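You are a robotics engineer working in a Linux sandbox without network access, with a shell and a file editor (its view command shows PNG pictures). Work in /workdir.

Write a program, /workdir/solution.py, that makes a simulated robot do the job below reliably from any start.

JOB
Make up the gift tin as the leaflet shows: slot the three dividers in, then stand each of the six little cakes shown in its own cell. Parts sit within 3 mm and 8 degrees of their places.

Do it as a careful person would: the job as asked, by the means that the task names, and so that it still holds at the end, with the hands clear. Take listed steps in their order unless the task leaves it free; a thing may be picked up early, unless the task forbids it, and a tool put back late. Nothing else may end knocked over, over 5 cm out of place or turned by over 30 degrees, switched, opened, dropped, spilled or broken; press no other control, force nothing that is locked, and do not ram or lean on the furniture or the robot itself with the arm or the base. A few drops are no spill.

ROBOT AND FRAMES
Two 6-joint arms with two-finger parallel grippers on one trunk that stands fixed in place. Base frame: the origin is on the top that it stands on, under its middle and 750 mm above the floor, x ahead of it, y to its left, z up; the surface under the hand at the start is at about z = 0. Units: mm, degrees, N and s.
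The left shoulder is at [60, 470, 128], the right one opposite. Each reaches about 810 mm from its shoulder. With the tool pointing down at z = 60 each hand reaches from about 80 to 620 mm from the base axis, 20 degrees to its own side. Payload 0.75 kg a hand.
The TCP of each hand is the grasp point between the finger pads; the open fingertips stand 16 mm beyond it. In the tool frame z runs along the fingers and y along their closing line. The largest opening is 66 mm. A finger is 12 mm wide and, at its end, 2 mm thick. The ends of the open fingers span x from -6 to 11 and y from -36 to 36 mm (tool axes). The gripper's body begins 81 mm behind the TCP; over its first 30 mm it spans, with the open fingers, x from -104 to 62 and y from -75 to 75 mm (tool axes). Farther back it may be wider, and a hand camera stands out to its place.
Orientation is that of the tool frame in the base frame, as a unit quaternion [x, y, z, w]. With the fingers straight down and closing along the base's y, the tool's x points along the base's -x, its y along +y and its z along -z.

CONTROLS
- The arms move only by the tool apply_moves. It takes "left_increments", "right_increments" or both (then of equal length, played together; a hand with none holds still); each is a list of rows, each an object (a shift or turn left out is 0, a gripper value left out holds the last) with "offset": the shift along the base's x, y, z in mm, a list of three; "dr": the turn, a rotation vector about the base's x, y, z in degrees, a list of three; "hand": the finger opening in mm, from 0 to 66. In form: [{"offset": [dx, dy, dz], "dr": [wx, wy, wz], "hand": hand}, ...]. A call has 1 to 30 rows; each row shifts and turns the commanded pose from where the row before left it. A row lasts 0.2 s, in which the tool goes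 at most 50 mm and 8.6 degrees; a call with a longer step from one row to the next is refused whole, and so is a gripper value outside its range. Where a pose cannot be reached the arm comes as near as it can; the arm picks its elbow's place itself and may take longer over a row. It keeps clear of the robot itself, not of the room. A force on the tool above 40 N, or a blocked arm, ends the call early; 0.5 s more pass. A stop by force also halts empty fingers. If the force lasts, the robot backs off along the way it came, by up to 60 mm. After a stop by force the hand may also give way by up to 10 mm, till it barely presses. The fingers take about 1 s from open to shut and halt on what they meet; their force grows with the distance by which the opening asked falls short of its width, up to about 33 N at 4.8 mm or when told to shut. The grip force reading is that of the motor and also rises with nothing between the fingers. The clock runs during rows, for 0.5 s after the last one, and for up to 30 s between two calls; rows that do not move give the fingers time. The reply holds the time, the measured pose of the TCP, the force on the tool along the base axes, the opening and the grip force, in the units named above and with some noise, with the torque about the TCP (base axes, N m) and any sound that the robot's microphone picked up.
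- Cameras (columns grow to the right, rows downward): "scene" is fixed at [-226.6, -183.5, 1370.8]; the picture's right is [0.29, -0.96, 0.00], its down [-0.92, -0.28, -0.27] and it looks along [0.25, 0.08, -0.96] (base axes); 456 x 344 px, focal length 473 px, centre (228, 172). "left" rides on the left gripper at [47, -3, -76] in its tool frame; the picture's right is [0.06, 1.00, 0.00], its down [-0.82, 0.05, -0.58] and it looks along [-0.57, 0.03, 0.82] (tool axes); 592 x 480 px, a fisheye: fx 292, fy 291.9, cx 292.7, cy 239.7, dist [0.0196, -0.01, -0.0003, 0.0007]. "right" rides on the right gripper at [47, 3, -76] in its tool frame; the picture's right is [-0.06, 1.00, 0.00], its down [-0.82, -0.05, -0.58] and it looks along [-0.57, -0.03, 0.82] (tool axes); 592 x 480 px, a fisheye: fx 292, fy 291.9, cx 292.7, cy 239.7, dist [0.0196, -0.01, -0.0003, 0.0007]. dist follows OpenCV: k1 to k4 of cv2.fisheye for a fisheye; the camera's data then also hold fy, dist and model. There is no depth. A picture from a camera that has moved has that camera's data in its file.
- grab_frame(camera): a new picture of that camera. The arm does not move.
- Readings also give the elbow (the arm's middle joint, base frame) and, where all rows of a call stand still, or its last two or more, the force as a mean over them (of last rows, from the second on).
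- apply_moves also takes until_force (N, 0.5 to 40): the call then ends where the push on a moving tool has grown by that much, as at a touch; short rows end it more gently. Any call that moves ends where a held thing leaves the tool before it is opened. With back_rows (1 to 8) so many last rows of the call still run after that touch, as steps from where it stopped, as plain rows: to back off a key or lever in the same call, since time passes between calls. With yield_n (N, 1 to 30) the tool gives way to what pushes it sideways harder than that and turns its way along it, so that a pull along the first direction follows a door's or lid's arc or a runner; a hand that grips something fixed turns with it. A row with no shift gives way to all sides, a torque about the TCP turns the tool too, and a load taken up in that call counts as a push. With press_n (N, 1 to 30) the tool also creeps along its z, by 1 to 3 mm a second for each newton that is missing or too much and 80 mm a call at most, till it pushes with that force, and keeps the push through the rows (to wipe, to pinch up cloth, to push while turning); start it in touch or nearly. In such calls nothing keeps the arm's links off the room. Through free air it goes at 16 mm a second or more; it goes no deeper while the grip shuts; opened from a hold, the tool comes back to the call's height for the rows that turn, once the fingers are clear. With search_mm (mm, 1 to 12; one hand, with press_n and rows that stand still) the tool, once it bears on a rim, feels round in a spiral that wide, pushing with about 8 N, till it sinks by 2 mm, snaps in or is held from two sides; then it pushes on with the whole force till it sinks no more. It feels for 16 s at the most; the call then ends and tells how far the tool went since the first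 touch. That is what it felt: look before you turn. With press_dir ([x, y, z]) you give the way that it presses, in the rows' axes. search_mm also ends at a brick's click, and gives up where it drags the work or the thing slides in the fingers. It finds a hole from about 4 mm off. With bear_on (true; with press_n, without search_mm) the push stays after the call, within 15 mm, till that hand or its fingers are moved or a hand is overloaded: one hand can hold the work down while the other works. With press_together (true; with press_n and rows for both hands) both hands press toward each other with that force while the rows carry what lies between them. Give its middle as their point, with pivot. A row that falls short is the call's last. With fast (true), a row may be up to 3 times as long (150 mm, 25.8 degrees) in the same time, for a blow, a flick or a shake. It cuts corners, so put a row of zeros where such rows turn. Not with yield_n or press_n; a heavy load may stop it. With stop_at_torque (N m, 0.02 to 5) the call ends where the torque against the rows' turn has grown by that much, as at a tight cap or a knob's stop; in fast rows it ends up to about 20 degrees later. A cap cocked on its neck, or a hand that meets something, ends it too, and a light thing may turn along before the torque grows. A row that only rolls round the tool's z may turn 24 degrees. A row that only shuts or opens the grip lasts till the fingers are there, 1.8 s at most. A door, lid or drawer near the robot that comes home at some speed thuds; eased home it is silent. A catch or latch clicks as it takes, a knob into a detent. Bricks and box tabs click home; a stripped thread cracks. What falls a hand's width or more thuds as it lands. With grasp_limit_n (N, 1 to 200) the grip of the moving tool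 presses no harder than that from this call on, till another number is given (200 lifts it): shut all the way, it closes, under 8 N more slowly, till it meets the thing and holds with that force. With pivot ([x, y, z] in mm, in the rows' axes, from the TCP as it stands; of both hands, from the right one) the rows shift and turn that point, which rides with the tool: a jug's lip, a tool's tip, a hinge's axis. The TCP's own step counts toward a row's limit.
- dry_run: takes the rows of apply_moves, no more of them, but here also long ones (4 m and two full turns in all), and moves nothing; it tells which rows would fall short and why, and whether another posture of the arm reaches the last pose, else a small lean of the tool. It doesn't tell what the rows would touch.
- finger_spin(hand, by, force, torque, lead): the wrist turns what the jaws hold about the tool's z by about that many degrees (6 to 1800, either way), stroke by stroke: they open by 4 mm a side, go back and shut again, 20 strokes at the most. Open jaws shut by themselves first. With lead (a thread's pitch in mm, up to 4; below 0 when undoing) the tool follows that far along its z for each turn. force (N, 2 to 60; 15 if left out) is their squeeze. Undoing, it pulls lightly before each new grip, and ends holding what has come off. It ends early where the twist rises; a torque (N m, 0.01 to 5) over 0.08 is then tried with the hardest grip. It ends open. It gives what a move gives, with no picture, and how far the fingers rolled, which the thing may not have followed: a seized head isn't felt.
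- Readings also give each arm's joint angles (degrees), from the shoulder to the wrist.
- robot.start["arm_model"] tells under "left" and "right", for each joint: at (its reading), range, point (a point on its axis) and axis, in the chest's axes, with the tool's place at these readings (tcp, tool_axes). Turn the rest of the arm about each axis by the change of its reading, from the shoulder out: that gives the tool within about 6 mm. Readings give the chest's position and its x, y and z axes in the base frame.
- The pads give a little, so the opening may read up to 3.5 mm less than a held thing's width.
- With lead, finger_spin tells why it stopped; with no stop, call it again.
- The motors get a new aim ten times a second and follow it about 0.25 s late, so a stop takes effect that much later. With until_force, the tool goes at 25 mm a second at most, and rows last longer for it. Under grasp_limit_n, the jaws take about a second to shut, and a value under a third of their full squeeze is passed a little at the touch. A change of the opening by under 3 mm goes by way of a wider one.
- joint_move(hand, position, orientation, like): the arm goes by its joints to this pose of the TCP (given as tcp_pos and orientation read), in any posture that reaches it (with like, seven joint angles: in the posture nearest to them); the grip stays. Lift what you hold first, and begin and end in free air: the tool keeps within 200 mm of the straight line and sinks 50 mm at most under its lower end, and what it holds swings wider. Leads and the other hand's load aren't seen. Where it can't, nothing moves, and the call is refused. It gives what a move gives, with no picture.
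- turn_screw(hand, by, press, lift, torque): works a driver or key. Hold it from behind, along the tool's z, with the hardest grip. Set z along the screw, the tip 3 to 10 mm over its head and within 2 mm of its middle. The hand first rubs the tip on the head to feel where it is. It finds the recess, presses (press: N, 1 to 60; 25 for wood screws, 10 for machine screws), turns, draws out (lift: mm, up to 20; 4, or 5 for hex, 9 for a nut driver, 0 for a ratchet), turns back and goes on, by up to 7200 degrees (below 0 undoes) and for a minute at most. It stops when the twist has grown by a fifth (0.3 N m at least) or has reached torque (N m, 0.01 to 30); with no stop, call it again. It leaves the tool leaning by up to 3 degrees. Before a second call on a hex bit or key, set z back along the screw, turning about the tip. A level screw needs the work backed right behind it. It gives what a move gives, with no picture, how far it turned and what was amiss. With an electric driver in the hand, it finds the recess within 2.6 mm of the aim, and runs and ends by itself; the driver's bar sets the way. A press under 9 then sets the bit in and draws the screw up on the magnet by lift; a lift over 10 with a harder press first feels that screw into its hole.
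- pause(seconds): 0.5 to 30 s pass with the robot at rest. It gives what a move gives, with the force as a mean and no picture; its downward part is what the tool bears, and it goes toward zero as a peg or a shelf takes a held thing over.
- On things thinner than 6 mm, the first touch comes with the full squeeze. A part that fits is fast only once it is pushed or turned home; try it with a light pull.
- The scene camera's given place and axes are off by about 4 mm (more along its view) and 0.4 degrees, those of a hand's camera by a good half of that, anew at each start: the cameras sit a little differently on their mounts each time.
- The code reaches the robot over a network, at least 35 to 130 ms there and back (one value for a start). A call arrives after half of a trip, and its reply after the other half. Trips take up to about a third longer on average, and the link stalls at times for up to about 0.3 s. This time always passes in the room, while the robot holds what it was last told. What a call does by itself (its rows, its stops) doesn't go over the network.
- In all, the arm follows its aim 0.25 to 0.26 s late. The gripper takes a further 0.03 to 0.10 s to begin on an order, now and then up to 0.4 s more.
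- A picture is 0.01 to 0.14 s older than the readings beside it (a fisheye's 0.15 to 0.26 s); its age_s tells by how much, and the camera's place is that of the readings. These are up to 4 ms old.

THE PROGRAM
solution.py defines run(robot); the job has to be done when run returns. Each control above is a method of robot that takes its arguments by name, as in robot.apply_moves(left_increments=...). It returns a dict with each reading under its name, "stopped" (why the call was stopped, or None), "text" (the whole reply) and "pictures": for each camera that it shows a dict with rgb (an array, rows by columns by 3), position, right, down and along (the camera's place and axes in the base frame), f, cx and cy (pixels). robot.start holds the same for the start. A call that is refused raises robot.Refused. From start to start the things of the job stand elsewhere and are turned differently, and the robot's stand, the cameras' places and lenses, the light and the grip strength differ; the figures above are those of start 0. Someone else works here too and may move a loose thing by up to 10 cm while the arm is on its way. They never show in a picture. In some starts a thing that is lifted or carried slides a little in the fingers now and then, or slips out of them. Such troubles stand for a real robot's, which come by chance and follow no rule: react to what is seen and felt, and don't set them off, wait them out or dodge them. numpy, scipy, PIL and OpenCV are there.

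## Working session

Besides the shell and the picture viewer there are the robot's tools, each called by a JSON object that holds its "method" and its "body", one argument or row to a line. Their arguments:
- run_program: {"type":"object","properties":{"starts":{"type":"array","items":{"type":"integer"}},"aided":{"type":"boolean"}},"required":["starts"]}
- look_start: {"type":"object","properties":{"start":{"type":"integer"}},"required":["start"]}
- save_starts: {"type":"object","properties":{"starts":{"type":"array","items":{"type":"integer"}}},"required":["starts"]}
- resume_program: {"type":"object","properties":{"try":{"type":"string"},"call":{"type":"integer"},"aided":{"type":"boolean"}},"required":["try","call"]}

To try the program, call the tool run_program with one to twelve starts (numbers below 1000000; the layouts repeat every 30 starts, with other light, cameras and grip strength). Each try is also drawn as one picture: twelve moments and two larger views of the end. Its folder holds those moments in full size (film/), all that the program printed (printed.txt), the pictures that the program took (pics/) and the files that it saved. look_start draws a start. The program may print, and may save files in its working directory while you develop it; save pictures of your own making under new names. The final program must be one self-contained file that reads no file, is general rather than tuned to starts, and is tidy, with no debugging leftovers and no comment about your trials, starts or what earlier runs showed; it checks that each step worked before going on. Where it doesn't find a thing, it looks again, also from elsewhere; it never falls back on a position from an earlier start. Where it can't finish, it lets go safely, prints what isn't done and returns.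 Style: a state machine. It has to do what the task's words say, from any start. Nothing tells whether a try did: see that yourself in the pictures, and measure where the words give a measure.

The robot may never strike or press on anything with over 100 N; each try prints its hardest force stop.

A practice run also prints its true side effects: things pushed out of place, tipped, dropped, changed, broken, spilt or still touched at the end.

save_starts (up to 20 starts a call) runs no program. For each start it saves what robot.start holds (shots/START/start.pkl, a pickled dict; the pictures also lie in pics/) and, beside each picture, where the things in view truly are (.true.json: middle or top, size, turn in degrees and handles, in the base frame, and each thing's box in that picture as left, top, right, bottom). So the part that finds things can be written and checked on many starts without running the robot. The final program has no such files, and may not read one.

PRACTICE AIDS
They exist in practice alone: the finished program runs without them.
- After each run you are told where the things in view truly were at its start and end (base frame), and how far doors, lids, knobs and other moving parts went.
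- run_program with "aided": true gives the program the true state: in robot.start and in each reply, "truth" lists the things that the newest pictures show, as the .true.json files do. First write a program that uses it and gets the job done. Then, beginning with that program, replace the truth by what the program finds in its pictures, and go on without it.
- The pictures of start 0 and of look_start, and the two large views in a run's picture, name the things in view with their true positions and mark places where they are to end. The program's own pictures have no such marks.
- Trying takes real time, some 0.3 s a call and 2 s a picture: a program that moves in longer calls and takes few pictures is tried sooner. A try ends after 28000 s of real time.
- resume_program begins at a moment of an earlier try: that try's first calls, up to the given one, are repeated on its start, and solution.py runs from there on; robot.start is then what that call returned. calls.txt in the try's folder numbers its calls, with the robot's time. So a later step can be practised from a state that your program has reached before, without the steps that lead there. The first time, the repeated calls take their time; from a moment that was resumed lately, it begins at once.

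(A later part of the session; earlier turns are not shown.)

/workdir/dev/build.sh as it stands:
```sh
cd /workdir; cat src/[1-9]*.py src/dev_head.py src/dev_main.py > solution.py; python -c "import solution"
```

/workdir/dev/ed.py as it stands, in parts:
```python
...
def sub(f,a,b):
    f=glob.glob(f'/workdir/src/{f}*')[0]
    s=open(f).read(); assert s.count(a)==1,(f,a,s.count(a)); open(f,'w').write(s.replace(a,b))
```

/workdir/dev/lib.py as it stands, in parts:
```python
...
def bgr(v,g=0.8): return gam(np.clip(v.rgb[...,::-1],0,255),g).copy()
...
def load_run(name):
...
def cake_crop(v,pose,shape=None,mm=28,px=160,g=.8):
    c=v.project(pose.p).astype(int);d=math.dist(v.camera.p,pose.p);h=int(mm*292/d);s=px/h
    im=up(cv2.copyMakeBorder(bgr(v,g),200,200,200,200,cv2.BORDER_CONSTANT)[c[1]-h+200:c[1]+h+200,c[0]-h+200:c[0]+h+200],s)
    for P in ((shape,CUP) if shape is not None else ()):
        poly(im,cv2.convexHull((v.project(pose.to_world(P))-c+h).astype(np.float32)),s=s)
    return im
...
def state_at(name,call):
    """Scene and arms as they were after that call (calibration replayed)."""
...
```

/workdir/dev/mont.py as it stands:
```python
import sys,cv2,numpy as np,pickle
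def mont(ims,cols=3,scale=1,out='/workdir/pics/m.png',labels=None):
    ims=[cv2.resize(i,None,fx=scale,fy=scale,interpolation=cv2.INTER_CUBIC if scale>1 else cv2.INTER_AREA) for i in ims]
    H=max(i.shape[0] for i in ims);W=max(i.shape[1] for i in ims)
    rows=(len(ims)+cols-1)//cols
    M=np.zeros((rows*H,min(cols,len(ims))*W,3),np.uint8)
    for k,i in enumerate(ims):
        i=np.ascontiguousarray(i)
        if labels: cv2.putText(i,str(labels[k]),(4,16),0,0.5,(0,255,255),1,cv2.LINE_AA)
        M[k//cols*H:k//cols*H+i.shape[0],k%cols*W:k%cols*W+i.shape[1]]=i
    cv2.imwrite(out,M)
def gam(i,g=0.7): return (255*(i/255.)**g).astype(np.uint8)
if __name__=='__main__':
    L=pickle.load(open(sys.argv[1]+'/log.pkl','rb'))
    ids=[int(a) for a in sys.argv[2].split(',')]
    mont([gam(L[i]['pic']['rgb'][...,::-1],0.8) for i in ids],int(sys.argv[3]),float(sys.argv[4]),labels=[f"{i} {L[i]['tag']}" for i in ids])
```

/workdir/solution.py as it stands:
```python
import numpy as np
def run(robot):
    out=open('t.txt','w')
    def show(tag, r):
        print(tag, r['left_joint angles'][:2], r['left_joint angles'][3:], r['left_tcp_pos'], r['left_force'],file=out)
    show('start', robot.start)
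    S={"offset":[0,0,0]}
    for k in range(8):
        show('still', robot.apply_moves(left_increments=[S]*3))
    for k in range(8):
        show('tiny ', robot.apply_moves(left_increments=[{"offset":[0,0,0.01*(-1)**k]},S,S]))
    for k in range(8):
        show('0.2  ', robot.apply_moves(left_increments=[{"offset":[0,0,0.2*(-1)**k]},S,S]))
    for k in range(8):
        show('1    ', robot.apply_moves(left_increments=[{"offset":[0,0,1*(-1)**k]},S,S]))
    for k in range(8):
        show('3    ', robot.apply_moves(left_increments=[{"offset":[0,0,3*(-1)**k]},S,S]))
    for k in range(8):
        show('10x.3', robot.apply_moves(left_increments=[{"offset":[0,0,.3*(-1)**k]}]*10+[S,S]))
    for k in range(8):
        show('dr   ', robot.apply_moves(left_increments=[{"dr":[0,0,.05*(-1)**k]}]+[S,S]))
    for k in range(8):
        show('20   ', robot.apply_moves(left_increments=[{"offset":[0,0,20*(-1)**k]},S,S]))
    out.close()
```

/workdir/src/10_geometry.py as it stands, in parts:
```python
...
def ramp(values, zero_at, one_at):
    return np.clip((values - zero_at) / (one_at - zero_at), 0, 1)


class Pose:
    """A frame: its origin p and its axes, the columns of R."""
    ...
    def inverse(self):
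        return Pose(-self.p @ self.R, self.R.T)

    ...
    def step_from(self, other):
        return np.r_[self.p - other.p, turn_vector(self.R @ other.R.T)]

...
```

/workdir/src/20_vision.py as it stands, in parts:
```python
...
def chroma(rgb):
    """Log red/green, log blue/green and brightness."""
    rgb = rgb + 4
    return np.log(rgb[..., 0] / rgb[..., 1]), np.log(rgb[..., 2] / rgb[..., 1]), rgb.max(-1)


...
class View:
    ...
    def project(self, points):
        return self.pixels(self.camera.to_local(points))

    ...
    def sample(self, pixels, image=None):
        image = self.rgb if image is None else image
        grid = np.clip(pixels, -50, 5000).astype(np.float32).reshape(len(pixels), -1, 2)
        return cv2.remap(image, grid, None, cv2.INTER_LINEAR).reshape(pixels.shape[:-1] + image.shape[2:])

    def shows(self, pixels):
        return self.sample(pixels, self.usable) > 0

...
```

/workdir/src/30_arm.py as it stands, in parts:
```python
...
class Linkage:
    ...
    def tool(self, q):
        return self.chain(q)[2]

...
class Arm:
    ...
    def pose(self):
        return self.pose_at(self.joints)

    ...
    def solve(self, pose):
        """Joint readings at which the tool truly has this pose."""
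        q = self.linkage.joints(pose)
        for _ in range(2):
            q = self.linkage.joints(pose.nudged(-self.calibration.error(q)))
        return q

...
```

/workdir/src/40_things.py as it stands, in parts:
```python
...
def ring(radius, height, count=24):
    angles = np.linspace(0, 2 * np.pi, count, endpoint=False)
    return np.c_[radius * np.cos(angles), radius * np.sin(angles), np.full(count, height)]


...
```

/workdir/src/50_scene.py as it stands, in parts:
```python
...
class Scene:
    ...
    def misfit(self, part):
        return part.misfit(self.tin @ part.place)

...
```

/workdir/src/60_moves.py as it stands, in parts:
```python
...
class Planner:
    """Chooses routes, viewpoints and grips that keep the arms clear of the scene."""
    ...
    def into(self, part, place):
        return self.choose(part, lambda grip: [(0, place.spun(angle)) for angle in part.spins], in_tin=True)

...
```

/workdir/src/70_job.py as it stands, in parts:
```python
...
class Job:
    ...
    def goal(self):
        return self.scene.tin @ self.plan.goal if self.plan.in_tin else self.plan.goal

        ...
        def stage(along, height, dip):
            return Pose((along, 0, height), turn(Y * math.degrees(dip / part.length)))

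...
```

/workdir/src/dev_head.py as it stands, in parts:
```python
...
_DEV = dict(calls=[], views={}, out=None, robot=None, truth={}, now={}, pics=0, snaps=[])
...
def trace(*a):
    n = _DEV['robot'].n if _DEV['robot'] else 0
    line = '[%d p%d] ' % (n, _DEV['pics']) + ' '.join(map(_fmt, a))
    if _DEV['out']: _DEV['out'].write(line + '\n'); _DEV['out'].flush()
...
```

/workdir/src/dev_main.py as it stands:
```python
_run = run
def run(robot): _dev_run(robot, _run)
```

```bash
cd /workdir && cat runs/030_start12/t.txt
```

```text
start [65.8, 49.4] [40.4, 1.1, 91.1, -22.1] [287.2, -45.6, 79.2] [-3.5, 9.6, -0.4]
still [65.8, 49.5] [40.4, 1.1, 91.1, -22.1] [287.2, -45.7, 79.2] [-4.0, 9.1, -0.8]
still [65.8, 49.5] [40.3, 1.1, 91.1, -22.1] [287.2, -45.7, 79.2] [-3.9, 8.3, 0.4]
still [65.8, 49.5] [40.3, 1.1, 91.1, -22.1] [287.2, -45.8, 79.2] [-3.1, 8.1, -1.1]
still [65.8, 49.5] [40.3, 1.1, 91.1, -22.1] [287.1, -45.9, 79.1] [-3.0, 7.5, -0.3]
still [65.8, 49.5] [40.3, 1.1, 91.1, -22.1] [287.1, -45.9, 79.1] [-2.1, 7.9, -0.3]
still [65.8, 49.5] [40.3, 1.1, 91.1, -22.1] [287.1, -46.0, 79.1] [-2.9, 6.6, 0.2]
still [65.9, 49.5] [40.3, 1.1, 91.1, -22.1] [287.1, -46.0, 79.0] [-2.2, 5.4, 0.0]
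still [65.9, 49.5] [40.3, 1.1, 91.1, -22.1] [287.1, -46.1, 79.0] [-2.0, 5.8, -0.3]
tiny  [65.9, 49.5] [40.2, 1.1, 91.1, -22.1] [287.1, -46.1, 79.0] [-2.8, 5.5, -0.2]
tiny  [65.9, 49.5] [40.2, 1.1, 91.1, -22.1] [287.1, -46.1, 78.9] [-2.1, 5.1, 0.0]
tiny  [65.9, 49.6] [40.2, 1.1, 91.1, -22.1] [287.2, -46.1, 78.6] [-1.4, 5.5, -0.1]
tiny  [65.9, 49.6] [40.2, 1.1, 91.1, -22.1] [287.2, -46.1, 78.6] [-2.0, 4.7, -0.2]
tiny  [65.9, 49.6] [40.2, 1.1, 91.1, -22.1] [287.1, -46.1, 78.5] [-1.8, 4.4, 0.1]
tiny  [65.9, 49.6] [40.2, 1.1, 91.1, -22.1] [287.1, -46.2, 78.5] [-1.7, 3.9, -1.0]
tiny  [65.9, 49.6] [40.2, 1.1, 91.1, -22.1] [287.1, -46.2, 78.4] [-0.9, 3.8, -0.7]
tiny  [65.9, 49.6] [40.2, 1.1, 91.1, -22.1] [287.1, -46.2, 78.4] [-1.6, 3.5, -0.2]
0.2   [65.9, 49.6] [40.2, 1.1, 91.0, -22.1] [287.3, -46.6, 78.6] [2.3, -5.9, 1.5]
0.2   [65.9, 49.6] [40.5, 1.1, 90.8, -22.1] [287.1, -46.2, 76.4] [4.6, -8.3, 2.7]
0.2   [65.9, 49.6] [40.5, 1.1, 90.8, -22.1] [287.1, -46.1, 76.3] [4.3, -8.6, 2.0]
0.2   [65.9, 49.6] [40.6, 1.1, 91.0, -22.1] [286.5, -45.6, 76.5] [0.8, -2.1, 0.6]
0.2   [65.9, 49.6] [40.6, 1.1, 91.0, -22.1] [286.5, -45.6, 76.5] [0.1, -2.2, 0.9]
0.2   [65.9, 49.6] [40.6, 1.1, 91.0, -22.1] [286.5, -45.6, 76.5] [0.5, -2.1, 0.6]
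0.2   [65.9, 49.6] [40.6, 1.1, 91.0, -22.1] [286.5, -45.6, 76.5] [0.7, -0.5, 0.0]
0.2   [65.9, 49.6] [40.6, 1.1, 91.0, -22.1] [286.5, -45.6, 76.5] [0.7, -1.8, 0.8]
1     [65.9, 49.6] [40.6, 1.1, 91.0, -22.1] [286.5, -45.6, 76.5] [-0.1, -0.2, -1.5]
1     [65.9, 49.6] [40.6, 1.1, 91.0, -22.1] [286.5, -45.6, 76.5] [2.0, -6.0, 0.7]
1     [65.9, 49.6] [40.6, 1.1, 90.9, -22.1] [286.5, -45.5, 76.6] [0.0, -0.6, -1.1]
1     [65.9, 49.6] [41.2, 1.1, 90.5, -22.1] [286.4, -45.0, 73.2] [4.7, -11.1, 0.7]
1     [65.9, 49.6] [41.3, 1.1, 90.7, -22.1] [286.1, -44.3, 73.0] [-1.7, 2.5, -3.1]
1     [65.9, 49.6] [41.2, 1.1, 90.7, -22.1] [286.2, -44.4, 73.2] [1.8, -3.9, -0.6]
1     [65.9, 49.6] [41.2, 1.1, 90.7, -22.1] [286.2, -44.4, 73.3] [1.4, -4.6, -0.1]
1     [65.9, 49.6] [41.2, 1.1, 90.7, -22.1] [286.2, -44.5, 73.4] [0.1, 0.3, -0.7]
3     [65.9, 49.5] [40.9, 1.1, 91.1, -22.1] [286.2, -43.9, 75.5] [-1.4, 2.3, -1.8]
3     [65.9, 49.5] [40.9, 1.1, 90.9, -22.1] [286.4, -45.0, 75.7] [2.5, -4.9, 0.6]
3     [65.9, 49.5] [40.1, 1.1, 91.5, -22.1] [287.0, -45.1, 80.3] [-5.9, 12.3, -2.8]
3     [65.9, 49.5] [40.1, 1.1, 91.2, -22.1] [287.5, -46.4, 79.9] [-2.1, 1.5, 1.1]
3     [65.9, 49.5] [40.1, 1.1, 91.3, -22.1] [287.3, -45.9, 79.7] [-0.9, 2.4, -0.9]
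3     [65.9, 49.6] [40.6, 1.1, 90.9, -22.1] [286.7, -45.8, 76.5] [4.5, -9.9, 2.2]
3     [65.9, 49.5] [40.6, 1.1, 91.3, -22.1] [286.4, -44.6, 77.3] [-5.2, 11.3, -4.1]
3     [65.9, 49.6] [40.8, 1.1, 90.7, -22.1] [286.8, -45.5, 75.5] [4.4, -11.4, 1.9]
10x.3 [65.9, 49.5] [40.7, 1.1, 91.2, -22.1] [286.4, -44.2, 76.7] [-4.7, 8.4, -2.8]
10x.3 [65.9, 49.5] [40.9, 1.1, 90.7, -22.1] [286.8, -45.5, 75.7] [3.9, -9.4, 0.7]
10x.3 [65.9, 49.5] [40.9, 1.1, 91.0, -22.1] [286.4, -44.3, 75.8] [-2.4, 4.3, -2.2]
10x.3 [65.9, 49.5] [41.3, 1.1, 90.6, -22.1] [286.4, -44.4, 73.9] [-4.1, 10.4, -2.8]
10x.3 [65.9, 49.5] [41.0, 1.1, 90.9, -22.1] [286.4, -44.6, 75.6] [2.0, -2.8, -1.9]
10x.3 [65.9, 49.5] [41.4, 1.1, 90.3, -22.1] [286.7, -45.1, 73.8] [-0.6, 0.1, -1.3]
10x.3 [65.9, 49.4] [41.1, 1.1, 90.9, -22.1] [286.1, -43.9, 75.3] [-1.3, 2.7, -2.4]
10x.3 [65.9, 49.4] [41.4, 1.1, 90.4, -22.1] [286.6, -45.0, 73.8] [4.8, -12.0, 2.4]
dr    [65.9, 49.4] [41.4, 1.1, 90.4, -22.1] [286.5, -44.9, 73.8] [3.9, -8.4, 0.4]
dr    [65.9, 49.4] [41.4, 1.1, 90.4, -22.1] [286.5, -44.7, 73.9] [-1.1, 3.2, -1.2]
dr    [65.9, 49.4] [41.4, 1.1, 90.6, -22.1] [286.3, -44.3, 74.5] [-5.2, 10.3, -3.5]
dr    [65.9, 49.4] [41.3, 1.1, 90.6, -22.1] [286.3, -44.4, 74.6] [-2.9, 5.1, -1.8]
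dr    [65.9, 49.4] [41.3, 1.1, 90.7, -22.1] [286.3, -44.2, 74.8] [-3.3, 7.0, -2.5]
dr    [65.9, 49.4] [41.3, 1.1, 90.7, -22.1] [286.3, -44.3, 75.0] [-3.0, 7.1, -2.2]
dr    [65.9, 49.4] [40.6, 1.1, 91.0, -22.1] [287.0, -45.5, 78.4] [-6.6, 14.7, -2.5]
dr    [65.9, 49.4] [40.6, 1.1, 91.0, -22.1] [287.1, -45.6, 78.4] [-5.9, 14.1, -2.7]
20    [65.9, 50.1] [35.0, 1.1, 95.6, -22.1] [287.6, -47.1, 100.4] [-7.3, 18.0, -3.6]
20    [65.9, 50.4] [39.8, 1.1, 91.1, -22.1] [287.7, -46.8, 72.9] [5.5, -12.7, 1.3]
20    [65.9, 50.2] [36.6, 1.1, 94.7, -22.1] [286.9, -45.1, 91.5] [-2.8, 7.8, -4.2]
20    [65.9, 50.4] [40.2, 1.1, 90.9, -22.1] [287.2, -46.3, 70.7] [7.6, -16.1, 1.1]
20    [65.9, 50.1] [35.9, 1.1, 95.1, -22.1] [286.9, -45.6, 95.8] [-5.0, 12.2, -3.7]
20    [65.9, 50.4] [40.3, 1.1, 90.9, -22.1] [287.0, -45.5, 70.4] [7.8, -17.3, -0.1]
20    [65.9, 50.1] [36.6, 1.1, 94.8, -22.1] [286.7, -45.0, 91.7] [-3.7, 6.8, -3.5]
20    [65.9, 50.3] [41.0, 1.1, 90.7, -22.1] [286.4, -44.5, 68.2] [9.7, -19.5, 0.1]
```

```bash
cd /workdir && cat dev/t_plan.py dev/ed.py; grep -h "PLAN" runs/028_start12/trace.txt runs/028_start8/trace.txt runs/027_start11/trace.txt | grep -v "t0.0> xx" | head -40
```

```text
exec(open('/workdir/dev/lib.py').read())
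for run,call,name in (('024_start3',285,'raspberry dome'),('024_start3',317,'coconut ball'),('024_start14',146,'pink fondant'),('024_start14',166,'pink fondant')):
  sc=state_at(run,call);pl=Planner(sc);p=sc.by[name]
  if p.pose.tilt>60: p.pose=facing(p.pose.p,p.pose.R[:,2])
  _DEV['out']=sys.stdout;t=time.time()
  P=p.pose.tilt<5 and pl.into(p,p.place) or pl.aside(p)
  if P: trace(P.arm.side,p.pose,heading(p.pose.R[:,2]),p.pose@P.grip,P.opening,P.goal@P.grip,P.goal,P.grip.R[:,1],time.time()-t)
  if P: print([why_room(P.arm,P.arm.solve(t),P.opening,sc.solids(p))+" open %.0f"%clearance(STAND,P.arm.linkage.tool(P.arm.solve(t)).to_world(finger_skin(66))) for t in (p.pose@P.grip,(p.pose@P.grip).shifted(Z*40))])
  _DEV['out']=None
import glob
def sub(f,a,b):
    f=glob.glob(f'/workdir/src/{f}*')[0]
    s=open(f).read(); assert s.count(a)==1,(f,a,s.count(a)); open(f,'w').write(s.replace(a,b))
[31 p13] PLAN left <243.4 73.8 39.6 y-179.7 t178.8> 28 <295.5 -38.3 44.0 y90.1 t180.0> <295.6 -90.2 25.0 y-89.9 t0.0>
[124 p39] PLAN left <266.2 125.3 38.5 y-179.8 t179.6> 28 <265.3 -59.5 44.0 y-179.8 t180.0> <294.2 -59.4 25.0 y0.2 t0.0>
[164 p50] PLAN right <319.8 -60.9 43.9 y-179.7 t180.0> 28 <320.4 -118.4 44.0 y-179.7 t180.0> <295.3 -118.5 25.0 y0.3 t0.0>
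[211 p61] PLAN left <273.4 175.1 39.3 y-179.9 t170.1> 28 <273.2 -60.0 44.3 y-179.6 t170.0> <295.0 -59.9 25.0 y-179.6 t0.0>
[254 p74] PLAN right <226.2 -366.8 31.7 y-161.8 t180.0> 48 <327.3 -29.9 36.0 y-179.6 t180.0> <324.2 -30.0 28.0 y0.4 t0.0>
[267 p78] PLAN right <221.3 -292.3 32.0 y-159.8 t180.0> 40 <327.7 -30.2 36.0 y-179.7 t180.0> <324.6 -30.3 28.0 y0.3 t0.0>
[297 p85] PLAN right <111.1 -230.4 27.2 y-105.0 t180.0> 52 <327.1 -91.5 39.5 y135.5 t180.0> <324.9 -89.3 28.0 y-119.5 t0.0>
[325 p92] PLAN right <268.7 -282.8 35.4 y-135.0 t180.0> 52 <327.1 -150.1 39.5 y135.6 t180.0> <324.9 -148.0 28.0 y-89.4 t0.0>
[354 p99] PLAN right <337.8 -301.0 32.1 y-109.0 t180.0> 48 <264.4 -27.3 36.0 y-89.3 t180.0> <264.4 -30.4 28.0 y0.7 t0.0>
[387 p107] PLAN right <171.8 -180.7 35.4 y-105.0 t180.0> 52 <266.9 -91.8 39.5 y135.5 t180.0> <264.7 -89.6 28.0 y-119.5 t0.0>
[403 p111] PLAN right <265.2 -88.4 39.5 y-135.0 t180.0> 39 <267.4 -91.5 39.5 y135.5 t180.0> <265.2 -89.4 28.0 y-89.5 t0.0>
[434 p119] PLAN right <298.6 -365.9 35.5 y-150.0 t180.0> 52 <268.2 -150.3 39.5 y135.5 t180.0> <266.0 -148.1 28.0 y-74.5 t0.0>
[31 p13] PLAN right <241.4 73.0 38.9 y-0.1 t179.6> 28 <244.1 -88.9 44.0 y-90.2 t180.0> <244.1 -92.0 25.0 y89.8 t0.0>
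[80 p27] PLAN left <225.8 123.5 38.6 y179.8 t179.8> 28 <225.5 -60.1 44.0 y179.7 t180.0> <244.4 -60.2 25.0 y179.7 t0.0>
[111 p36] PLAN right <269.9 -63.0 43.9 y180.0 t180.0> 28 <269.8 -121.0 44.0 y179.9 t180.0> <244.7 -120.9 25.0 y179.9 t0.0>
[149 p47] PLAN left <270.0 173.7 38.7 y179.8 t179.7> 28 <218.6 -63.6 44.0 y-0.5 t180.0> <243.7 -63.8 25.0 y-0.5 t0.0>
[202 p64] PLAN right <227.3 -276.4 31.9 y-167.9 t180.0> 48 <277.6 -32.3 36.0 y179.3 t180.0> <274.5 -32.2 28.0 y-0.7 t0.0>
[238 p74] PLAN right <76.1 -191.8 24.4 y4.7 t145.0> 52 <75.9 -171.1 27.8 y180.0 t125.0> <83.6 -171.1 18.7 y0.0 t13.2>
[259 p78] PLAN right <84.4 -170.5 27.3 y-150.0 t180.0> 52 <275.6 -93.6 39.5 y134.4 t180.0> <273.4 -91.4 28.0 y-75.6 t0.0>
[288 p86] PLAN right <352.5 -297.9 35.4 y-135.0 t180.0> 52 <275.3 -152.2 39.5 y134.3 t180.0> <273.1 -150.0 28.0 y-90.7 t0.0>
[316 p92] PLAN right <276.6 -150.8 39.5 y135.0 t180.0> 39 <275.2 -152.1 39.5 y134.3 t180.0> <273.0 -149.9 28.0 y-0.7 t0.0>
[345 p100] PLAN right <318.9 -370.2 31.5 y179.5 t180.0> 48 <218.6 -31.2 36.0 y179.3 t180.0> <215.5 -31.2 28.0 y-0.7 t0.0>
[381 p108] PLAN right <98.9 -304.1 28.6 y135.0 t165.0> 52 <214.6 -90.3 39.9 y-120.7 t165.0> <214.6 -90.3 28.0 y104.3 t0.0>
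[419 p117] PLAN right <207.4 -89.4 39.9 y-45.0 t165.0> 39 <212.8 -89.7 39.9 y-120.8 t165.0> <212.8 -89.7 28.0 y-75.8 t0.0>
[453 p126] PLAN right <246.0 -368.0 35.0 y-150.0 t180.0> 52 <213.0 -150.0 39.5 y134.0 t180.0> <210.9 -147.8 28.0 y-76.0 t0.0>
[31 p13] PLAN left <271.0 63.3 38.8 y-179.6 t169.6> 28 <292.2 -80.6 44.3 y89.7 t170.0> <292.1 -102.3 25.0 y89.7 t0.0>
[75 p24] PLAN left <320.8 113.0 37.7 y179.8 t170.1> 28 <263.7 -72.8 43.2 y-0.2 t170.0> <291.5 -72.9 25.0 y-0.2 t0.0>
[110 p33] PLAN right <317.8 -74.1 43.4 y180.0 t180.0> 28 <316.9 -131.9 44.0 y179.9 t180.0> <291.8 -131.8 25.0 y-0.1 t0.0>
[149 p44] PLAN left <321.1 163.2 37.9 y179.8 t170.0> 28 <265.5 -71.5 43.2 y0.0 t170.0> <293.3 -71.4 25.0 y0.0 t0.0>
[214 p63] PLAN right <108.4 -112.7 24.1 y-68.3 t180.0> 48 <326.2 -42.0 36.0 y179.8 t180.0> <323.1 -42.0 28.0 y179.8 t0.0>
[244 p69] PLAN right <326.0 -43.7 41.5 y179.7 t180.0> 35 <327.1 -42.0 41.5 y179.9 t180.0> <324.0 -42.0 28.0 y-0.1 t0.0>
[275 p77] PLAN right <298.4 -379.6 35.6 y-165.0 t180.0> 52 <326.1 -103.2 39.5 y134.9 t180.0> <323.9 -101.0 28.0 y-60.1 t0.0>
[324 p90] PLAN right <118.3 -292.5 25.3 y162.0 t125.0> 52 <131.4 -192.2 26.8 y-90.0 t145.0> <131.4 -201.3 19.2 y-91.9 t16.7>
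[347 p95] PLAN right <132.4 -199.0 27.6 y-150.0 t180.0> 52 <324.7 -162.1 39.5 y134.8 t180.0> <322.5 -159.9 28.0 y-75.2 t0.0>
[378 p103] PLAN right <399.1 -131.9 32.1 y-132.5 t180.0> 48 <267.8 -42.1 36.0 y179.9 t180.0> <264.7 -42.1 28.0 y-0.1 t0.0>
[425 p114] PLAN right <220.6 -310.8 35.7 y-135.0 t180.0> 52 <266.8 -102.8 39.5 y134.7 t180.0> <264.6 -100.6 28.0 y-90.3 t0.0>
[456 p122] PLAN right <291.6 -310.8 35.6 y-150.0 t180.0> 52 <266.3 -161.6 39.5 y134.9 t180.0> <264.1 -159.4 28.0 y-75.1 t0.0>
```

```bash
cd /workdir && cat > dev/e.py <<'EOF'
from ed import sub
sub('30','''        return min((q - self.limits[:, 0]).min(), (self.limits[:, 1] - q).min())
''','''        return min((q - self.limits[:, 0]).min(), (self.limits[:, 1] - q).min())

    def stretch(self, q):
        """From 0 for a bent arm to 1 for a stretched one, which is hard to place finely."""
        return ramp(q[2] - self.kink, 60, 20) ** 2
''')
sub('60','''                roll = np.abs(postures[0][[3, 5]]).sum()
                failures = sum(np.linalg.norm(tool.step_from(failed)) < 18 for failed in self.failed_grips)
                known[key] = 8 / room + 2 * ramp(margin, 15, 0) + roll / 200 + 3 * failures if room > 0.5 else math.inf
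''','''                posture = 2 * ramp(margin, 15, 0) + 3 * arm.linkage.stretch(postures[0]) + np.abs(postures[0][[3, 5]]).sum() / 200
                failures = sum(np.linalg.norm(tool.step_from(failed)) < 18 for failed in self.failed_grips)
                known[key] = 8 / room + posture + 3 * failures if room > 0.5 else math.inf
''')
sub('70','''        trace('DIPPED', part.misfit(self.goal @ stage(0, 15, 0)), Pose().step_from(part.pose.inverse() @ self.goal))
        if part.misfit(self.goal @ stage(0, 15, 0)) > 5:
''','''        dipped = self.goal @ stage(0, min(part.pose.p[2] - self.goal.p[2], 15), 0)
        trace('DIPPED', part.misfit(dipped), Pose().step_from(part.pose.inverse() @ self.goal))
        if part.misfit(dipped) > 5:
''')
EOF
cd dev && python e.py && cat > t_plan2.py <<'EOF'
exec(open('/workdir/dev/lib.py').read())
for run,call,k,slot in (('028_start12',31,0,0),('028_start12',124,1,2),('028_start12',211,2,2),('028_start8',31,0,0),('027_start11',31,0,0),('027_start11',75,1,2)):
  sc=state_at(run,call);pl=Planner(sc);p=sc.dividers[k]
  _DEV['out']=sys.stdout;t=time.time()
  P=pl.into(p,sc.dividers[slot].place)
  if P: trace(P.arm.side,p.pose,p.pose@P.grip,P.opening,sc.tin@P.goal@P.grip,P.arm.solve(p.pose@P.grip),P.arm.solve(sc.tin@P.goal@P.grip),P.arm.linkage.kink,time.time()-t)
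  _DEV['out']=None
EOF
python t_plan2.py
```

```text
[0 p0]  choose long divider 3.38
[0 p0] left <294.8 75.5 21.8 y0.6 t0.5> <292.1 75.4 40.8 y-179.5 t159.6> 28 <295.6 -87.6 44.1 y90.1 t160.0> [68.3 22.9 98.0 -22.0 53.4 84.3] [64.7 43.8 60.1 11.8 57.3 -27.1] 11.23 2.87
[0 p0]  choose short divider 3.88
[0 p0] left <295.1 125.6 19.7 y0.2 t0.1> <322.9 125.7 37.9 y-179.7 t170.0> 28 <266.4 -59.5 43.2 y0.3 t170.0> [49.7 26.3 90.9 10.2 68.6 48.6] [72.4 47.4 51.8 -7.9 77.2 -103.5] 11.23 1.66
[0 p0]  choose short divider 3.84
[0 p0] left <294.7 175.0 20.7 y-178.9 t0.4> <322.6 175.4 38.8 y-178.9 t169.8> 28 <267.1 -59.8 43.2 y0.3 t170.0> [45.3 20.3 100.6 9.8 65.7 44.8] [72.3 47.5 51.6 -7.9 77.3 -103.5] 11.23 1.04
[0 p0]  choose long divider 3.05
[0 p0] right <244.3 73.5 21.6 y-179.8 t0.3> <238.3 73.5 39.8 y0.2 t169.7> 28 <244.2 -86.2 43.2 y-90.2 t170.0> [75.0 47.1 52.2 -8.7 78.2 -101.8] [65.8 25.4 90.4 -2.7 73.5 -20.9] 11.22 4.07
[0 p0]  choose long divider 3.53
[0 p0] left <292.7 63.3 20.7 y180.0 t2.7> <290.0 64.2 39.7 y-179.0 t159.6> 28 <292.1 -99.7 44.1 y89.7 t160.0> [67.2 21.7 99.9 -21.8 50.8 84.6] [64.4 44.6 58.4 11.5 59.5 -26.7] 11.22 1.72
[0 p0]  choose short divider 4.04
[0 p0] left <293.1 113.7 20.0 y179.7 t0.1> <320.9 113.5 38.2 y179.7 t170.1> 28 <263.9 -72.7 43.2 y-0.2 t170.0> [49.5 26.6 89.9 9.6 70.3 48.8] [72.1 48.4 49.6 -8.3 79.5 -103.7] 11.22 2.55
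```

```bash
cd /workdir && sh dev/build.sh
```

```text
(no output)
```

{"method": "run_program", "body": {
  "starts": [15,16,17,18,19,21,22,23],
  "aided": true
}}

```text
start 15: the program ran to its end; ended at 792 s after 362 calls; force stops 0; side effects: none; picture: runs/031_start15/film.png
truly, at the start (base frame, mm): long divider middle [340.0, 120.0, 21.0], turned -180.0 degrees; short divider middle [340.0, 170.0, 21.0], turned -180.0 degrees; short divider middle [340.0, 220.0, 21.0], turned -180.0 degrees; pink fondant cake middle [194.0, -69.0, 16.0], turned 7.0 degrees; chocolate truffle middle [75.0, -129.0, 17.0], turned -60.0 degrees; green macaron middle [412.0, -256.0, 23.0], turned 81.0 degrees; lemon fondant cake middle [412.0, -322.0, 24.0], turned 90.0 degrees; raspberry dome middle [346.0, -215.0, 24.0], turned 3.0 degrees; coconut ball middle [340.0, -322.0, 25.0], turned 99.0 degrees; gift tin middle [340.0, -45.0, 22.0], turned -90.0 degrees; blue pastry board middle [340.0, -45.0, 9.0], turned -90.0 degrees; purple macaron middle [268.0, -190.0, 23.0], turned 90.0 degrees; apricot dome middle [412.0, -190.0, 24.0], turned 72.0 degrees; gift tin leaflet middle [603.0, -59.0, 133.0], turned -95.0 degrees
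truly, at the end (base frame, mm): long divider middle [341.0, -44.0, 25.0], turned 90.0 degrees; short divider middle [341.0, -73.0, 25.0], turned 0.0 degrees; short divider middle [341.0, -15.0, 25.0], turned -180.0 degrees; pink fondant cake middle [370.0, 15.0, 28.0], turned -91.0 degrees; chocolate truffle middle [371.0, -44.0, 29.0], turned 169.0 degrees; green macaron middle [371.0, -103.0, 27.0], turned -9.0 degrees; lemon fondant cake middle [311.0, 14.0, 28.0], turned 91.0 degrees; raspberry dome middle [310.0, -44.0, 28.0], turned -87.0 degrees; coconut ball middle [311.0, -104.0, 29.0], turned 25.0 degrees; purple macaron middle [268.0, -190.0, 23.0], turned 90.0 degrees; apricot dome middle [412.0, -190.0, 24.0], turned 72.0 degrees; gift tin middle [341.0, -44.0, 22.0], turned -90.0 degrees; blue pastry board middle [340.0, -45.0, 9.0], turned -90.0 degrees
The gift tin is made up.

start 16: the program ran to its end; ended at 834 s after 379 calls; force stops 0; side effects: none; picture: runs/031_start16/film.png
truly, at the start (base frame, mm): long divider middle [190.0, 170.0, 21.0], turned -180.0 degrees; short divider middle [190.0, 220.0, 21.0], turned -180.0 degrees; short divider middle [190.0, 270.0, 21.0], turned -180.0 degrees; pink fondant cake middle [76.0, -198.0, 24.0], turned 152.0 degrees; chocolate truffle middle [92.0, 34.0, 25.0], turned 172.0 degrees; green macaron middle [211.0, -210.0, 23.0], turned 9.0 degrees; lemon fondant cake middle [262.0, -272.0, 24.0], turned 90.0 degrees; raspberry dome middle [-54.0, -110.0, 16.0], turned 107.0 degrees; coconut ball middle [190.0, -272.0, 25.0], turned 99.0 degrees; gift tin leaflet middle [441.0, 44.0, 133.0], turned -92.0 degrees; apricot dome middle [262.0, -140.0, 24.0], turned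 72.0 degrees; gift tin middle [190.0, 5.0, 22.0], turned -90.0 degrees; blue pastry board middle [190.0, 5.0, 9.0], turned -90.0 degrees; purple macaron middle [118.0, -140.0, 23.0], turned 90.0 degrees
truly, at the end (base frame, mm): long divider middle [191.0, -1.0, 25.0], turned 89.0 degrees; short divider middle [192.0, 28.0, 25.0], turned 179.0 degrees; short divider middle [191.0, -30.0, 25.0], turned 179.0 degrees; pink fondant cake middle [222.0, 57.0, 28.0], turned 90.0 degrees; chocolate truffle middle [221.0, -2.0, 29.0], turned 145.0 degrees; green macaron middle [220.0, -59.0, 27.0], turned -99.0 degrees; lemon fondant cake middle [162.0, 58.0, 28.0], turned 91.0 degrees; raspberry dome middle [162.0, -1.0, 28.0], turned 77.0 degrees; coconut ball middle [162.0, -61.0, 29.0], turned 121.0 degrees; apricot dome middle [262.0, -140.0, 24.0], turned 72.0 degrees; purple macaron middle [118.0, -140.0, 23.0], turned 90.0 degrees; gift tin leaflet middle [441.0, 44.0, 133.0], turned -92.0 degrees
truly, parts that move: light switch rocker turns from -7 (shut) to 7 (open) degrees: 7 at the start, 7 to 7 on the way, 7 at the end
slot_in: the short divider caught on the tin
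set_down: the right arm stopped: stopped in row 5 (right hand): the held thing left the tool; the commanded pose is now the measured one
The gift tin is made up.

start 17: the program ran to its end; ended at 969 s after 444 calls; force stops 0; side effects: none; picture: runs/031_start17/film.png
truly, at the start (base frame, mm): long divider middle [290.0, 170.0, 21.0], turned -180.0 degrees; short divider middle [290.0, 220.0, 21.0], turned -180.0 degrees; short divider middle [290.0, 270.0, 21.0], turned -180.0 degrees; pink fondant cake middle [302.0, -187.0, 24.0], turned -68.0 degrees; chocolate truffle middle [161.0, -112.0, 25.0], turned 42.0 degrees; green macaron middle [394.0, -2.0, 23.0], turned 142.0 degrees; lemon fondant cake middle [362.0, -272.0, 24.0], turned 90.0 degrees; raspberry dome middle [389.0, 55.0, 24.0], turned -89.0 degrees; coconut ball middle [287.0, -122.0, 25.0], turned -68.0 degrees; apricot dome middle [362.0, -140.0, 24.0], turned 72.0 degrees; purple macaron middle [218.0, -140.0, 23.0], turned 90.0 degrees; gift tin middle [290.0, 5.0, 22.0], turned -90.0 degrees; blue pastry board middle [290.0, 5.0, 9.0], turned -90.0 degrees; gift tin leaflet middle [556.0, 110.0, 133.0], turned -88.0 degrees
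truly, at the end (base frame, mm): long divider middle [290.0, 5.0, 25.0], turned 90.0 degrees; short divider middle [290.0, -25.0, 25.0], turned -180.0 degrees; short divider middle [290.0, 34.0, 25.0], turned -180.0 degrees; pink fondant cake middle [319.0, 65.0, 28.0], turned -90.0 degrees; chocolate truffle middle [319.0, 4.0, 29.0], turned -3.0 degrees; green macaron middle [319.0, -54.0, 27.0], turned -98.0 degrees; lemon fondant cake middle [260.0, 64.0, 28.0], turned 91.0 degrees; raspberry dome middle [259.0, 4.0, 28.0], turned -119.0 degrees; coconut ball middle [260.0, -55.0, 29.0], turned 169.0 degrees; purple macaron middle [218.0, -140.0, 23.0], turned 90.0 degrees; apricot dome middle [362.0, -140.0, 24.0], turned 72.0 degrees; gift tin leaflet middle [556.0, 110.0, 133.0], turned -88.0 degrees
pick: the pink fondant is no longer where it was
The gift tin is made up.

start 18: the program ran to its end; ended at 885 s after 416 calls; force stops 0; side effects: none; picture: runs/031_start18/film.png
truly, at the start (base frame, mm): long divider middle [340.0, 120.0, 21.0], turned -180.0 degrees; short divider middle [340.0, 170.0, 21.0], turned -180.0 degrees; short divider middle [340.0, 220.0, 21.0], turned -180.0 degrees; pink fondant cake middle [326.0, -233.0, 24.0], turned 1.0 degrees; chocolate truffle middle [238.0, -11.0, 25.0], turned -7.0 degrees; green macaron middle [447.0, -91.0, 23.0], turned 86.0 degrees; lemon fondant cake middle [113.0, -219.0, 16.0], turned -9.0 degrees; raspberry dome middle [244.0, -258.0, 24.0], turned 76.0 degrees; coconut ball middle [147.0, -74.0, 17.0], turned -43.0 degrees; apricot dome middle [412.0, -190.0, 24.0], turned 72.0 degrees; purple macaron middle [268.0, -190.0, 23.0], turned 90.0 degrees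; gift tin middle [340.0, -45.0, 22.0], turned -90.0 degrees; blue pastry board middle [340.0, -45.0, 9.0], turned -90.0 degrees; gift tin leaflet middle [605.0, 30.0, 133.0], turned -88.0 degrees
truly, at the end (base frame, mm): long divider middle [341.0, -48.0, 25.0], turned 90.0 degrees; short divider middle [342.0, -78.0, 25.0], turned 0.0 degrees; short divider middle [341.0, -18.0, 25.0], turned -180.0 degrees; pink fondant cake middle [371.0, 11.0, 28.0], turned 92.0 degrees; chocolate truffle middle [370.0, -47.0, 29.0], turned -81.0 degrees; green macaron middle [371.0, -105.0, 27.0], turned -3.0 degrees; lemon fondant cake middle [311.0, 12.0, 28.0], turned -89.0 degrees; raspberry dome middle [311.0, -49.0, 28.0], turned -29.0 degrees; coconut ball middle [311.0, -106.0, 29.0], turned -177.0 degrees; purple macaron middle [268.0, -190.0, 23.0], turned 90.0 degrees; apricot dome middle [412.0, -190.0, 24.0], turned 72.0 degrees; gift tin middle [341.0, -48.0, 22.0], turned -90.0 degrees; blue pastry board middle [340.0, -45.0, 9.0], turned -90.0 degrees
The gift tin is made up.

start 19: the program ran to its end; ended at 845 s after 415 calls; force stops 0; side effects: none; picture: runs/031_start19/film.png
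truly, at the start (base frame, mm): long divider middle [340.0, 120.0, 21.0], turned -180.0 degrees; short divider middle [340.0, 170.0, 21.0], turned -180.0 degrees; short divider middle [340.0, 220.0, 21.0], turned -180.0 degrees; pink fondant cake middle [80.0, -135.0, 16.0], turned 1.0 degrees; chocolate truffle middle [392.0, -253.0, 25.0], turned 36.0 degrees; green macaron middle [444.0, -93.0, 23.0], turned -109.0 degrees; lemon fondant cake middle [147.0, -13.0, 16.0], turned 120.0 degrees; raspberry dome middle [268.0, -256.0, 24.0], turned 99.0 degrees; coconut ball middle [328.0, -246.0, 25.0], turned -123.0 degrees; purple macaron middle [268.0, -190.0, 23.0], turned 90.0 degrees; apricot dome middle [412.0, -190.0, 24.0], turned 72.0 degrees; gift tin middle [340.0, -45.0, 22.0], turned -90.0 degrees; blue pastry board middle [340.0, -45.0, 9.0], turned -90.0 degrees; gift tin leaflet middle [585.0, 92.0, 133.0], turned -89.0 degrees
truly, at the end (base frame, mm): long divider middle [342.0, -44.0, 25.0], turned 90.0 degrees; short divider middle [341.0, -14.0, 25.0], turned -180.0 degrees; short divider middle [342.0, -74.0, 25.0], turned 0.0 degrees; pink fondant cake middle [372.0, 15.0, 28.0], turned 91.0 degrees; chocolate truffle middle [371.0, -44.0, 29.0], turned -33.0 degrees; green macaron middle [371.0, -103.0, 27.0], turned 161.0 degrees; lemon fondant cake middle [311.0, 15.0, 28.0], turned -91.0 degrees; raspberry dome middle [312.0, -43.0, 28.0], turned 9.0 degrees; coconut ball middle [312.0, -104.0, 29.0], turned 147.0 degrees; purple macaron middle [268.0, -190.0, 23.0], turned 90.0 degrees; apricot dome middle [412.0, -190.0, 24.0], turned 72.0 degrees; gift tin middle [342.0, -44.0, 22.0], turned -90.0 degrees; blue pastry board middle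 [340.0, -45.0, 9.0], turned -90.0 degrees
The gift tin is made up.

start 21: the program ran to its end; ended at 827 s after 356 calls; force stops 0; side effects: none; picture: runs/031_start21/film.png
truly, at the start (base frame, mm): long divider middle [290.0, 170.0, 21.0], turned -180.0 degrees; short divider middle [290.0, 220.0, 21.0], turned -180.0 degrees; short divider middle [290.0, 270.0, 21.0], turned -180.0 degrees; pink fondant cake middle [128.0, -4.0, 16.0], turned 126.0 degrees; chocolate truffle middle [290.0, -140.0, 25.0], turned 81.0 degrees; green macaron middle [362.0, -206.0, 23.0], turned 81.0 degrees; lemon fondant cake middle [362.0, -272.0, 24.0], turned 90.0 degrees; raspberry dome middle [149.0, -169.0, 20.0], turned -96.0 degrees; coconut ball middle [311.0, -202.0, 25.0], turned 8.0 degrees; apricot dome middle [362.0, -140.0, 24.0], turned 72.0 degrees; gift tin middle [290.0, 5.0, 22.0], turned -90.0 degrees; purple macaron middle [218.0, -140.0, 23.0], turned 90.0 degrees; blue pastry board middle [290.0, 5.0, 9.0], turned -90.0 degrees; gift tin leaflet middle [556.0, 35.0, 133.0], turned -95.0 degrees
truly, at the end (base frame, mm): long divider middle [291.0, 3.0, 25.0], turned 90.0 degrees; short divider middle [291.0, 33.0, 25.0], turned -180.0 degrees; short divider middle [291.0, -26.0, 25.0], turned -180.0 degrees; pink fondant cake middle [321.0, 63.0, 28.0], turned 87.0 degrees; chocolate truffle middle [320.0, 3.0, 29.0], turned 65.0 degrees; green macaron middle [321.0, -55.0, 27.0], turned 7.0 degrees; lemon fondant cake middle [261.0, 62.0, 28.0], turned 91.0 degrees; raspberry dome middle [262.0, 1.0, 28.0], turned -61.0 degrees; coconut ball middle [262.0, -57.0, 29.0], turned 56.0 degrees; purple macaron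 middle [218.0, -140.0, 23.0], turned 90.0 degrees; apricot dome middle [362.0, -140.0, 24.0], turned 72.0 degrees
The gift tin is made up.

start 22: the program ran to its end; ended at 2653 s after 878 calls; force stops 0; side effects: none; picture: runs/031_start22/film.png
truly, at the start (base frame, mm): long divider middle [240.0, 70.0, 21.0], turned -180.0 degrees; short divider middle [240.0, 120.0, 21.0], turned -180.0 degrees; short divider middle [240.0, 170.0, 21.0], turned -180.0 degrees; pink fondant cake middle [168.0, -372.0, 24.0], turned 108.0 degrees; chocolate truffle middle [231.0, -283.0, 25.0], turned 96.0 degrees; green macaron middle [312.0, -306.0, 23.0], turned 81.0 degrees; lemon fondant cake middle [97.0, -184.0, 20.0], turned 115.0 degrees; raspberry dome middle [95.0, -273.0, 20.0], turned 156.0 degrees; coconut ball middle [342.0, -146.0, 25.0], turned 144.0 degrees; gift tin leaflet middle [509.0, -55.0, 133.0], turned -92.0 degrees; gift tin middle [240.0, -95.0, 22.0], turned -90.0 degrees; apricot dome middle [312.0, -240.0, 24.0], turned 72.0 degrees; blue pastry board middle [240.0, -95.0, 9.0], turned -90.0 degrees; purple macaron middle [168.0, -240.0, 23.0], turned 90.0 degrees
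truly, at the end (base frame, mm): long divider middle [238.0, -92.0, 25.0], turned 90.0 degrees; short divider middle [238.0, -121.0, 25.0], turned 0.0 degrees; short divider middle [238.0, -62.0, 25.0], turned 0.0 degrees; pink fondant cake middle [168.0, -372.0, 24.0], turned 108.0 degrees; chocolate truffle middle [231.0, -283.0, 25.0], turned 96.0 degrees; green macaron middle [312.0, -306.0, 23.0], turned 81.0 degrees; lemon fondant cake middle [97.0, -184.0, 20.0], turned 115.0 degrees; raspberry dome middle [95.0, -273.0, 20.0], turned 156.0 degrees; coconut ball middle [342.0, -146.0, 25.0], turned 144.0 degrees; apricot dome middle [312.0, -240.0, 24.0], turned 72.0 degrees; purple macaron middle [168.0, -240.0, 23.0], turned 90.0 degrees; gift tin middle [238.0, -92.0, 22.0], turned -90.0 degrees; blue pastry board middle [240.0, -95.0, 9.0], turned -90.0 degrees
truly, parts that move: light switch rocker turns from -7 (shut) to 7 (open) degrees: 7 at the start, 7 to 7 on the way, 7 at the end
find: the pink fondant is nowhere to be seen
find: the pink fondant is nowhere to be seen
find: the pink fondant is nowhere to be seen
find: the pink fondant is nowhere to be seen
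find: the pink fondant is nowhere to be seen
find: the pink fondant is nowhere to be seen
find: the pink fondant is nowhere to be seen
find: the pink fondant is nowhere to be seen
find: the pink fondant is nowhere to be seen
find: the pink fondant is nowhere to be seen
find: the pink fondant is nowhere to be seen
find: the pink fondant is nowhere to be seen
find: the pink fondant is nowhere to be seen
find: the pink fondant is nowhere to be seen
find: the pink fondant is nowhere to be seen
Not done: pink fondant, chocolate truffle, green macaron, lemon fondant, raspberry dome, coconut ball

start 23: the program ran to its end; ended at 935 s after 379 calls; force stops 0; side effects: none; picture: runs/031_start23/film.png
truly, at the start (base frame, mm): long divider middle [190.0, 170.0, 21.0], turned -180.0 degrees; short divider middle [190.0, 220.0, 21.0], turned -180.0 degrees; short divider middle [190.0, 270.0, 21.0], turned -180.0 degrees; pink fondant cake middle [118.0, -272.0, 24.0], turned 108.0 degrees; chocolate truffle middle [66.0, -86.0, 25.0], turned 6.0 degrees; green macaron middle [124.0, -192.0, 23.0], turned -179.0 degrees; lemon fondant cake middle [262.0, -272.0, 24.0], turned 90.0 degrees; raspberry dome middle [189.0, -208.0, 24.0], turned -87.0 degrees; coconut ball middle [295.0, -19.0, 25.0], turned -18.0 degrees; gift tin leaflet middle [464.0, 29.0, 133.0], turned -90.0 degrees; apricot dome middle [262.0, -140.0, 24.0], turned 72.0 degrees; gift tin middle [190.0, 5.0, 22.0], turned -90.0 degrees; blue pastry board middle [190.0, 5.0, 9.0], turned -90.0 degrees; purple macaron middle [118.0, -140.0, 23.0], turned 90.0 degrees
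truly, at the end (base frame, mm): long divider middle [193.0, 3.0, 25.0], turned 90.0 degrees; short divider middle [193.0, 33.0, 25.0], turned 179.0 degrees; short divider middle [193.0, -27.0, 25.0], turned 180.0 degrees; pink fondant cake middle [222.0, 62.0, 28.0], turned 91.0 degrees; chocolate truffle middle [222.0, 2.0, 29.0], turned -39.0 degrees; green macaron middle [222.0, -56.0, 27.0], turned 59.0 degrees; lemon fondant cake middle [164.0, 61.0, 28.0], turned 90.0 degrees; raspberry dome middle [164.0, 4.0, 28.0], turned -102.0 degrees; coconut ball middle [164.0, -57.0, 29.0], turned 177.0 degrees; apricot dome middle [262.0, -140.0, 24.0], turned 72.0 degrees; purple macaron middle [118.0, -140.0, 23.0], turned 90.0 degrees
truly, parts that move: light switch rocker turns from -7 (shut) to 7 (open) degrees: 7 at the start, 7 to 7 on the way, 7 at the end
The gift tin is made up.
```

```bash
cd /workdir && python dev/report.py 031
```

```text
031_start15 picks 9 [362 p95] real 917.63 cpu 148.04 MB 157 tin +1 +1 +0° err 0.5 0.5 0.5 1.1 1.5 1.1
031_start16 picks 9 [379 p104] real 1003.92 cpu 154.49 MB 157 tin +1 -6 -1° err 0.7 0.7 1.6 0.7 0.7 2.2
     [132 p44] TROUBLE the short divider caught on the tin
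     [311 p89] TROUBLE the right arm stopped: stopped in row 5 (right hand): the held thing left the tool; the commanded pose is now the measured one
031_start17 picks 12 [444 p117] real 1086.76 cpu 205.11 MB 157 tin +0 -1 +0° err 2.1 0.5 1.1 1.1 1.5 0.5
     [154 p47] TROUBLE the pink fondant is no longer where it was
031_start18 picks 11 [416 p107] real 995.13 cpu 168.15 MB 157 tin +1 -3 +0° err 0.5 1.1 2.1 1.1 1.1 1.1
031_start19 picks 10 [415 p111] real 990.63 cpu 152.61 MB 157 tin +2 +1 +0° err 0.5 0.5 0.5 1.5 1.1 1.1
031_start21 picks 10 [356 p96] real 967.84 cpu 160.62 MB 157 tin +1 -2 +0° err 1.1 0.5 1.1 0.5 2.1 1.1
031_start22 picks 4 [878 p297] real 2256.22 cpu 504.37 MB 250 tin -2 +3 +0° err 353.3 194.5 161.3 187.7/t22 213.6/t20 133.6
     [233 p73] TROUBLE the pink fondant is nowhere to be seen
     [278 p89] TROUBLE the pink fondant is nowhere to be seen
     [323 p105] TROUBLE the pink fondant is nowhere to be seen
     [369 p121] TROUBLE the pink fondant is nowhere to be seen
     [415 p137] TROUBLE the pink fondant is nowhere to be seen
     [461 p153] TROUBLE the pink fondant is nowhere to be seen
     [507 p169] TROUBLE the pink fondant is nowhere to be seen
     [553 p185] TROUBLE the pink fondant is nowhere to be seen
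     [600 p201] TROUBLE the pink fondant is nowhere to be seen
     [645 p217] TROUBLE the pink fondant is nowhere to be seen
     [690 p233] TROUBLE the pink fondant is nowhere to be seen
     [736 p249] TROUBLE the pink fondant is nowhere to be seen
     [783 p265] TROUBLE the pink fondant is nowhere to be seen
     [829 p281] TROUBLE the pink fondant is nowhere to be seen
     [876 p297] TROUBLE the pink fondant is nowhere to be seen
031_start23 picks 10 [379 p102] real 1077.52 cpu 192.94 MB 157 tin +3 -2 -1° err 1.6 0.7 0.7 1.6 0.7 2.2
```

```bash
cd /workdir && grep -n "pink" runs/031_start22/trace.txt | head -40; cat > dev/a.py <<'EOF'
exec(open('/workdir/dev/lib.py').read())
calls,V=load_run('031_start22')
ims=[]
for k in list(range(4,12))+list(range(56,74)):
    try: v=V[k]
    except KeyError: continue
    p=np.array([170,-370,30.])
    px=v.project(p)
    if v.shows(px[None])[0] and math.dist(v.camera.p,p)<420:
        im=cake_crop(v,Pose(p),mm=40,px=100,g=1)
        pts=p+ring(6,6,12);c=np.median(v.sample(v.project(pts)),0)
        print(k,v.side,v.gain,c,np.array(chroma(c)),'%.0f'%math.dist(v.camera.p,p))
        ims.append(cv2.resize(im,(200,200)))
cv2.imwrite('/workdir/pics/m.png',np.vstack([np.hstack(ims[:4]),cv2.resize(bgr(V[58],1),(800,648))]))
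EOF
python dev/a.py
```

```text
71:[23 p11]   panel pink fondant 0.03
449:[190 p57] STATE FIND pink fondant
634:[233 p73] TROUBLE the pink fondant is nowhere to be seen
635:[233 p73] STATE RECOVER pink fondant
636:[233 p73] STATE FIND pink fondant
805:[278 p89] TROUBLE the pink fondant is nowhere to be seen
806:[278 p89] STATE RECOVER pink fondant
807:[278 p89] STATE FIND pink fondant
972:[323 p105] TROUBLE the pink fondant is nowhere to be seen
973:[323 p105] STATE RECOVER pink fondant
974:[323 p105] STATE FIND pink fondant
1143:[369 p121] TROUBLE the pink fondant is nowhere to be seen
1144:[369 p121] STATE RECOVER pink fondant
1145:[369 p121] STATE FIND pink fondant
1310:[415 p137] TROUBLE the pink fondant is nowhere to be seen
1311:[415 p137] STATE RECOVER pink fondant
1312:[415 p137] STATE FIND pink fondant
1477:[461 p153] TROUBLE the pink fondant is nowhere to be seen
1478:[461 p153] STATE RECOVER pink fondant
1479:[461 p153] STATE FIND pink fondant
1644:[507 p169] TROUBLE the pink fondant is nowhere to be seen
1645:[507 p169] STATE RECOVER pink fondant
1646:[507 p169] STATE FIND pink fondant
1815:[553 p185] TROUBLE the pink fondant is nowhere to be seen
1816:[553 p185] STATE RECOVER pink fondant
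1817:[553 p185] STATE FIND pink fondant
1986:[600 p201] TROUBLE the pink fondant is nowhere to be seen
1987:[600 p201] STATE RECOVER pink fondant
1988:[600 p201] STATE FIND pink fondant
2157:[645 p217] TROUBLE the pink fondant is nowhere to be seen
2158:[645 p217] STATE RECOVER pink fondant
2159:[645 p217] STATE FIND pink fondant
2328:[690 p233] TROUBLE the pink fondant is nowhere to be seen
2329:[690 p233] STATE RECOVER pink fondant
2330:[690 p233] STATE FIND pink fondant
2495:[736 p249] TROUBLE the pink fondant is nowhere to be seen
2496:[736 p249] STATE RECOVER pink fondant
2497:[736 p249] STATE FIND pink fondant
2666:[783 p265] TROUBLE the pink fondant is nowhere to be seen
2667:[783 p265] STATE RECOVER pink fondant
7 right [0.94 1.06 1.13] [176.38 141.65 165.26] [  0.21   0.15 180.38] 270
61 right [0.95 1.07 1.14] [176.81 138.12 161.06] [  0.24   0.15 180.81] 287
63 right [0.92 1.04 1.1 ] [170.92 139.14 155.23] [  0.2    0.11 174.92] 342
66 right [0.87 0.98 1.04] [168.   145.31 160.99] [  0.14   0.1  172.  ] 268
70 right [0.9  1.01 1.08] [170.24 144.6  160.35] [  0.16   0.1  174.24] 252
72 right [0.9  1.01 1.08] [174.5  136.74 158.71] [  0.24   0.15 178.5 ] 396
```

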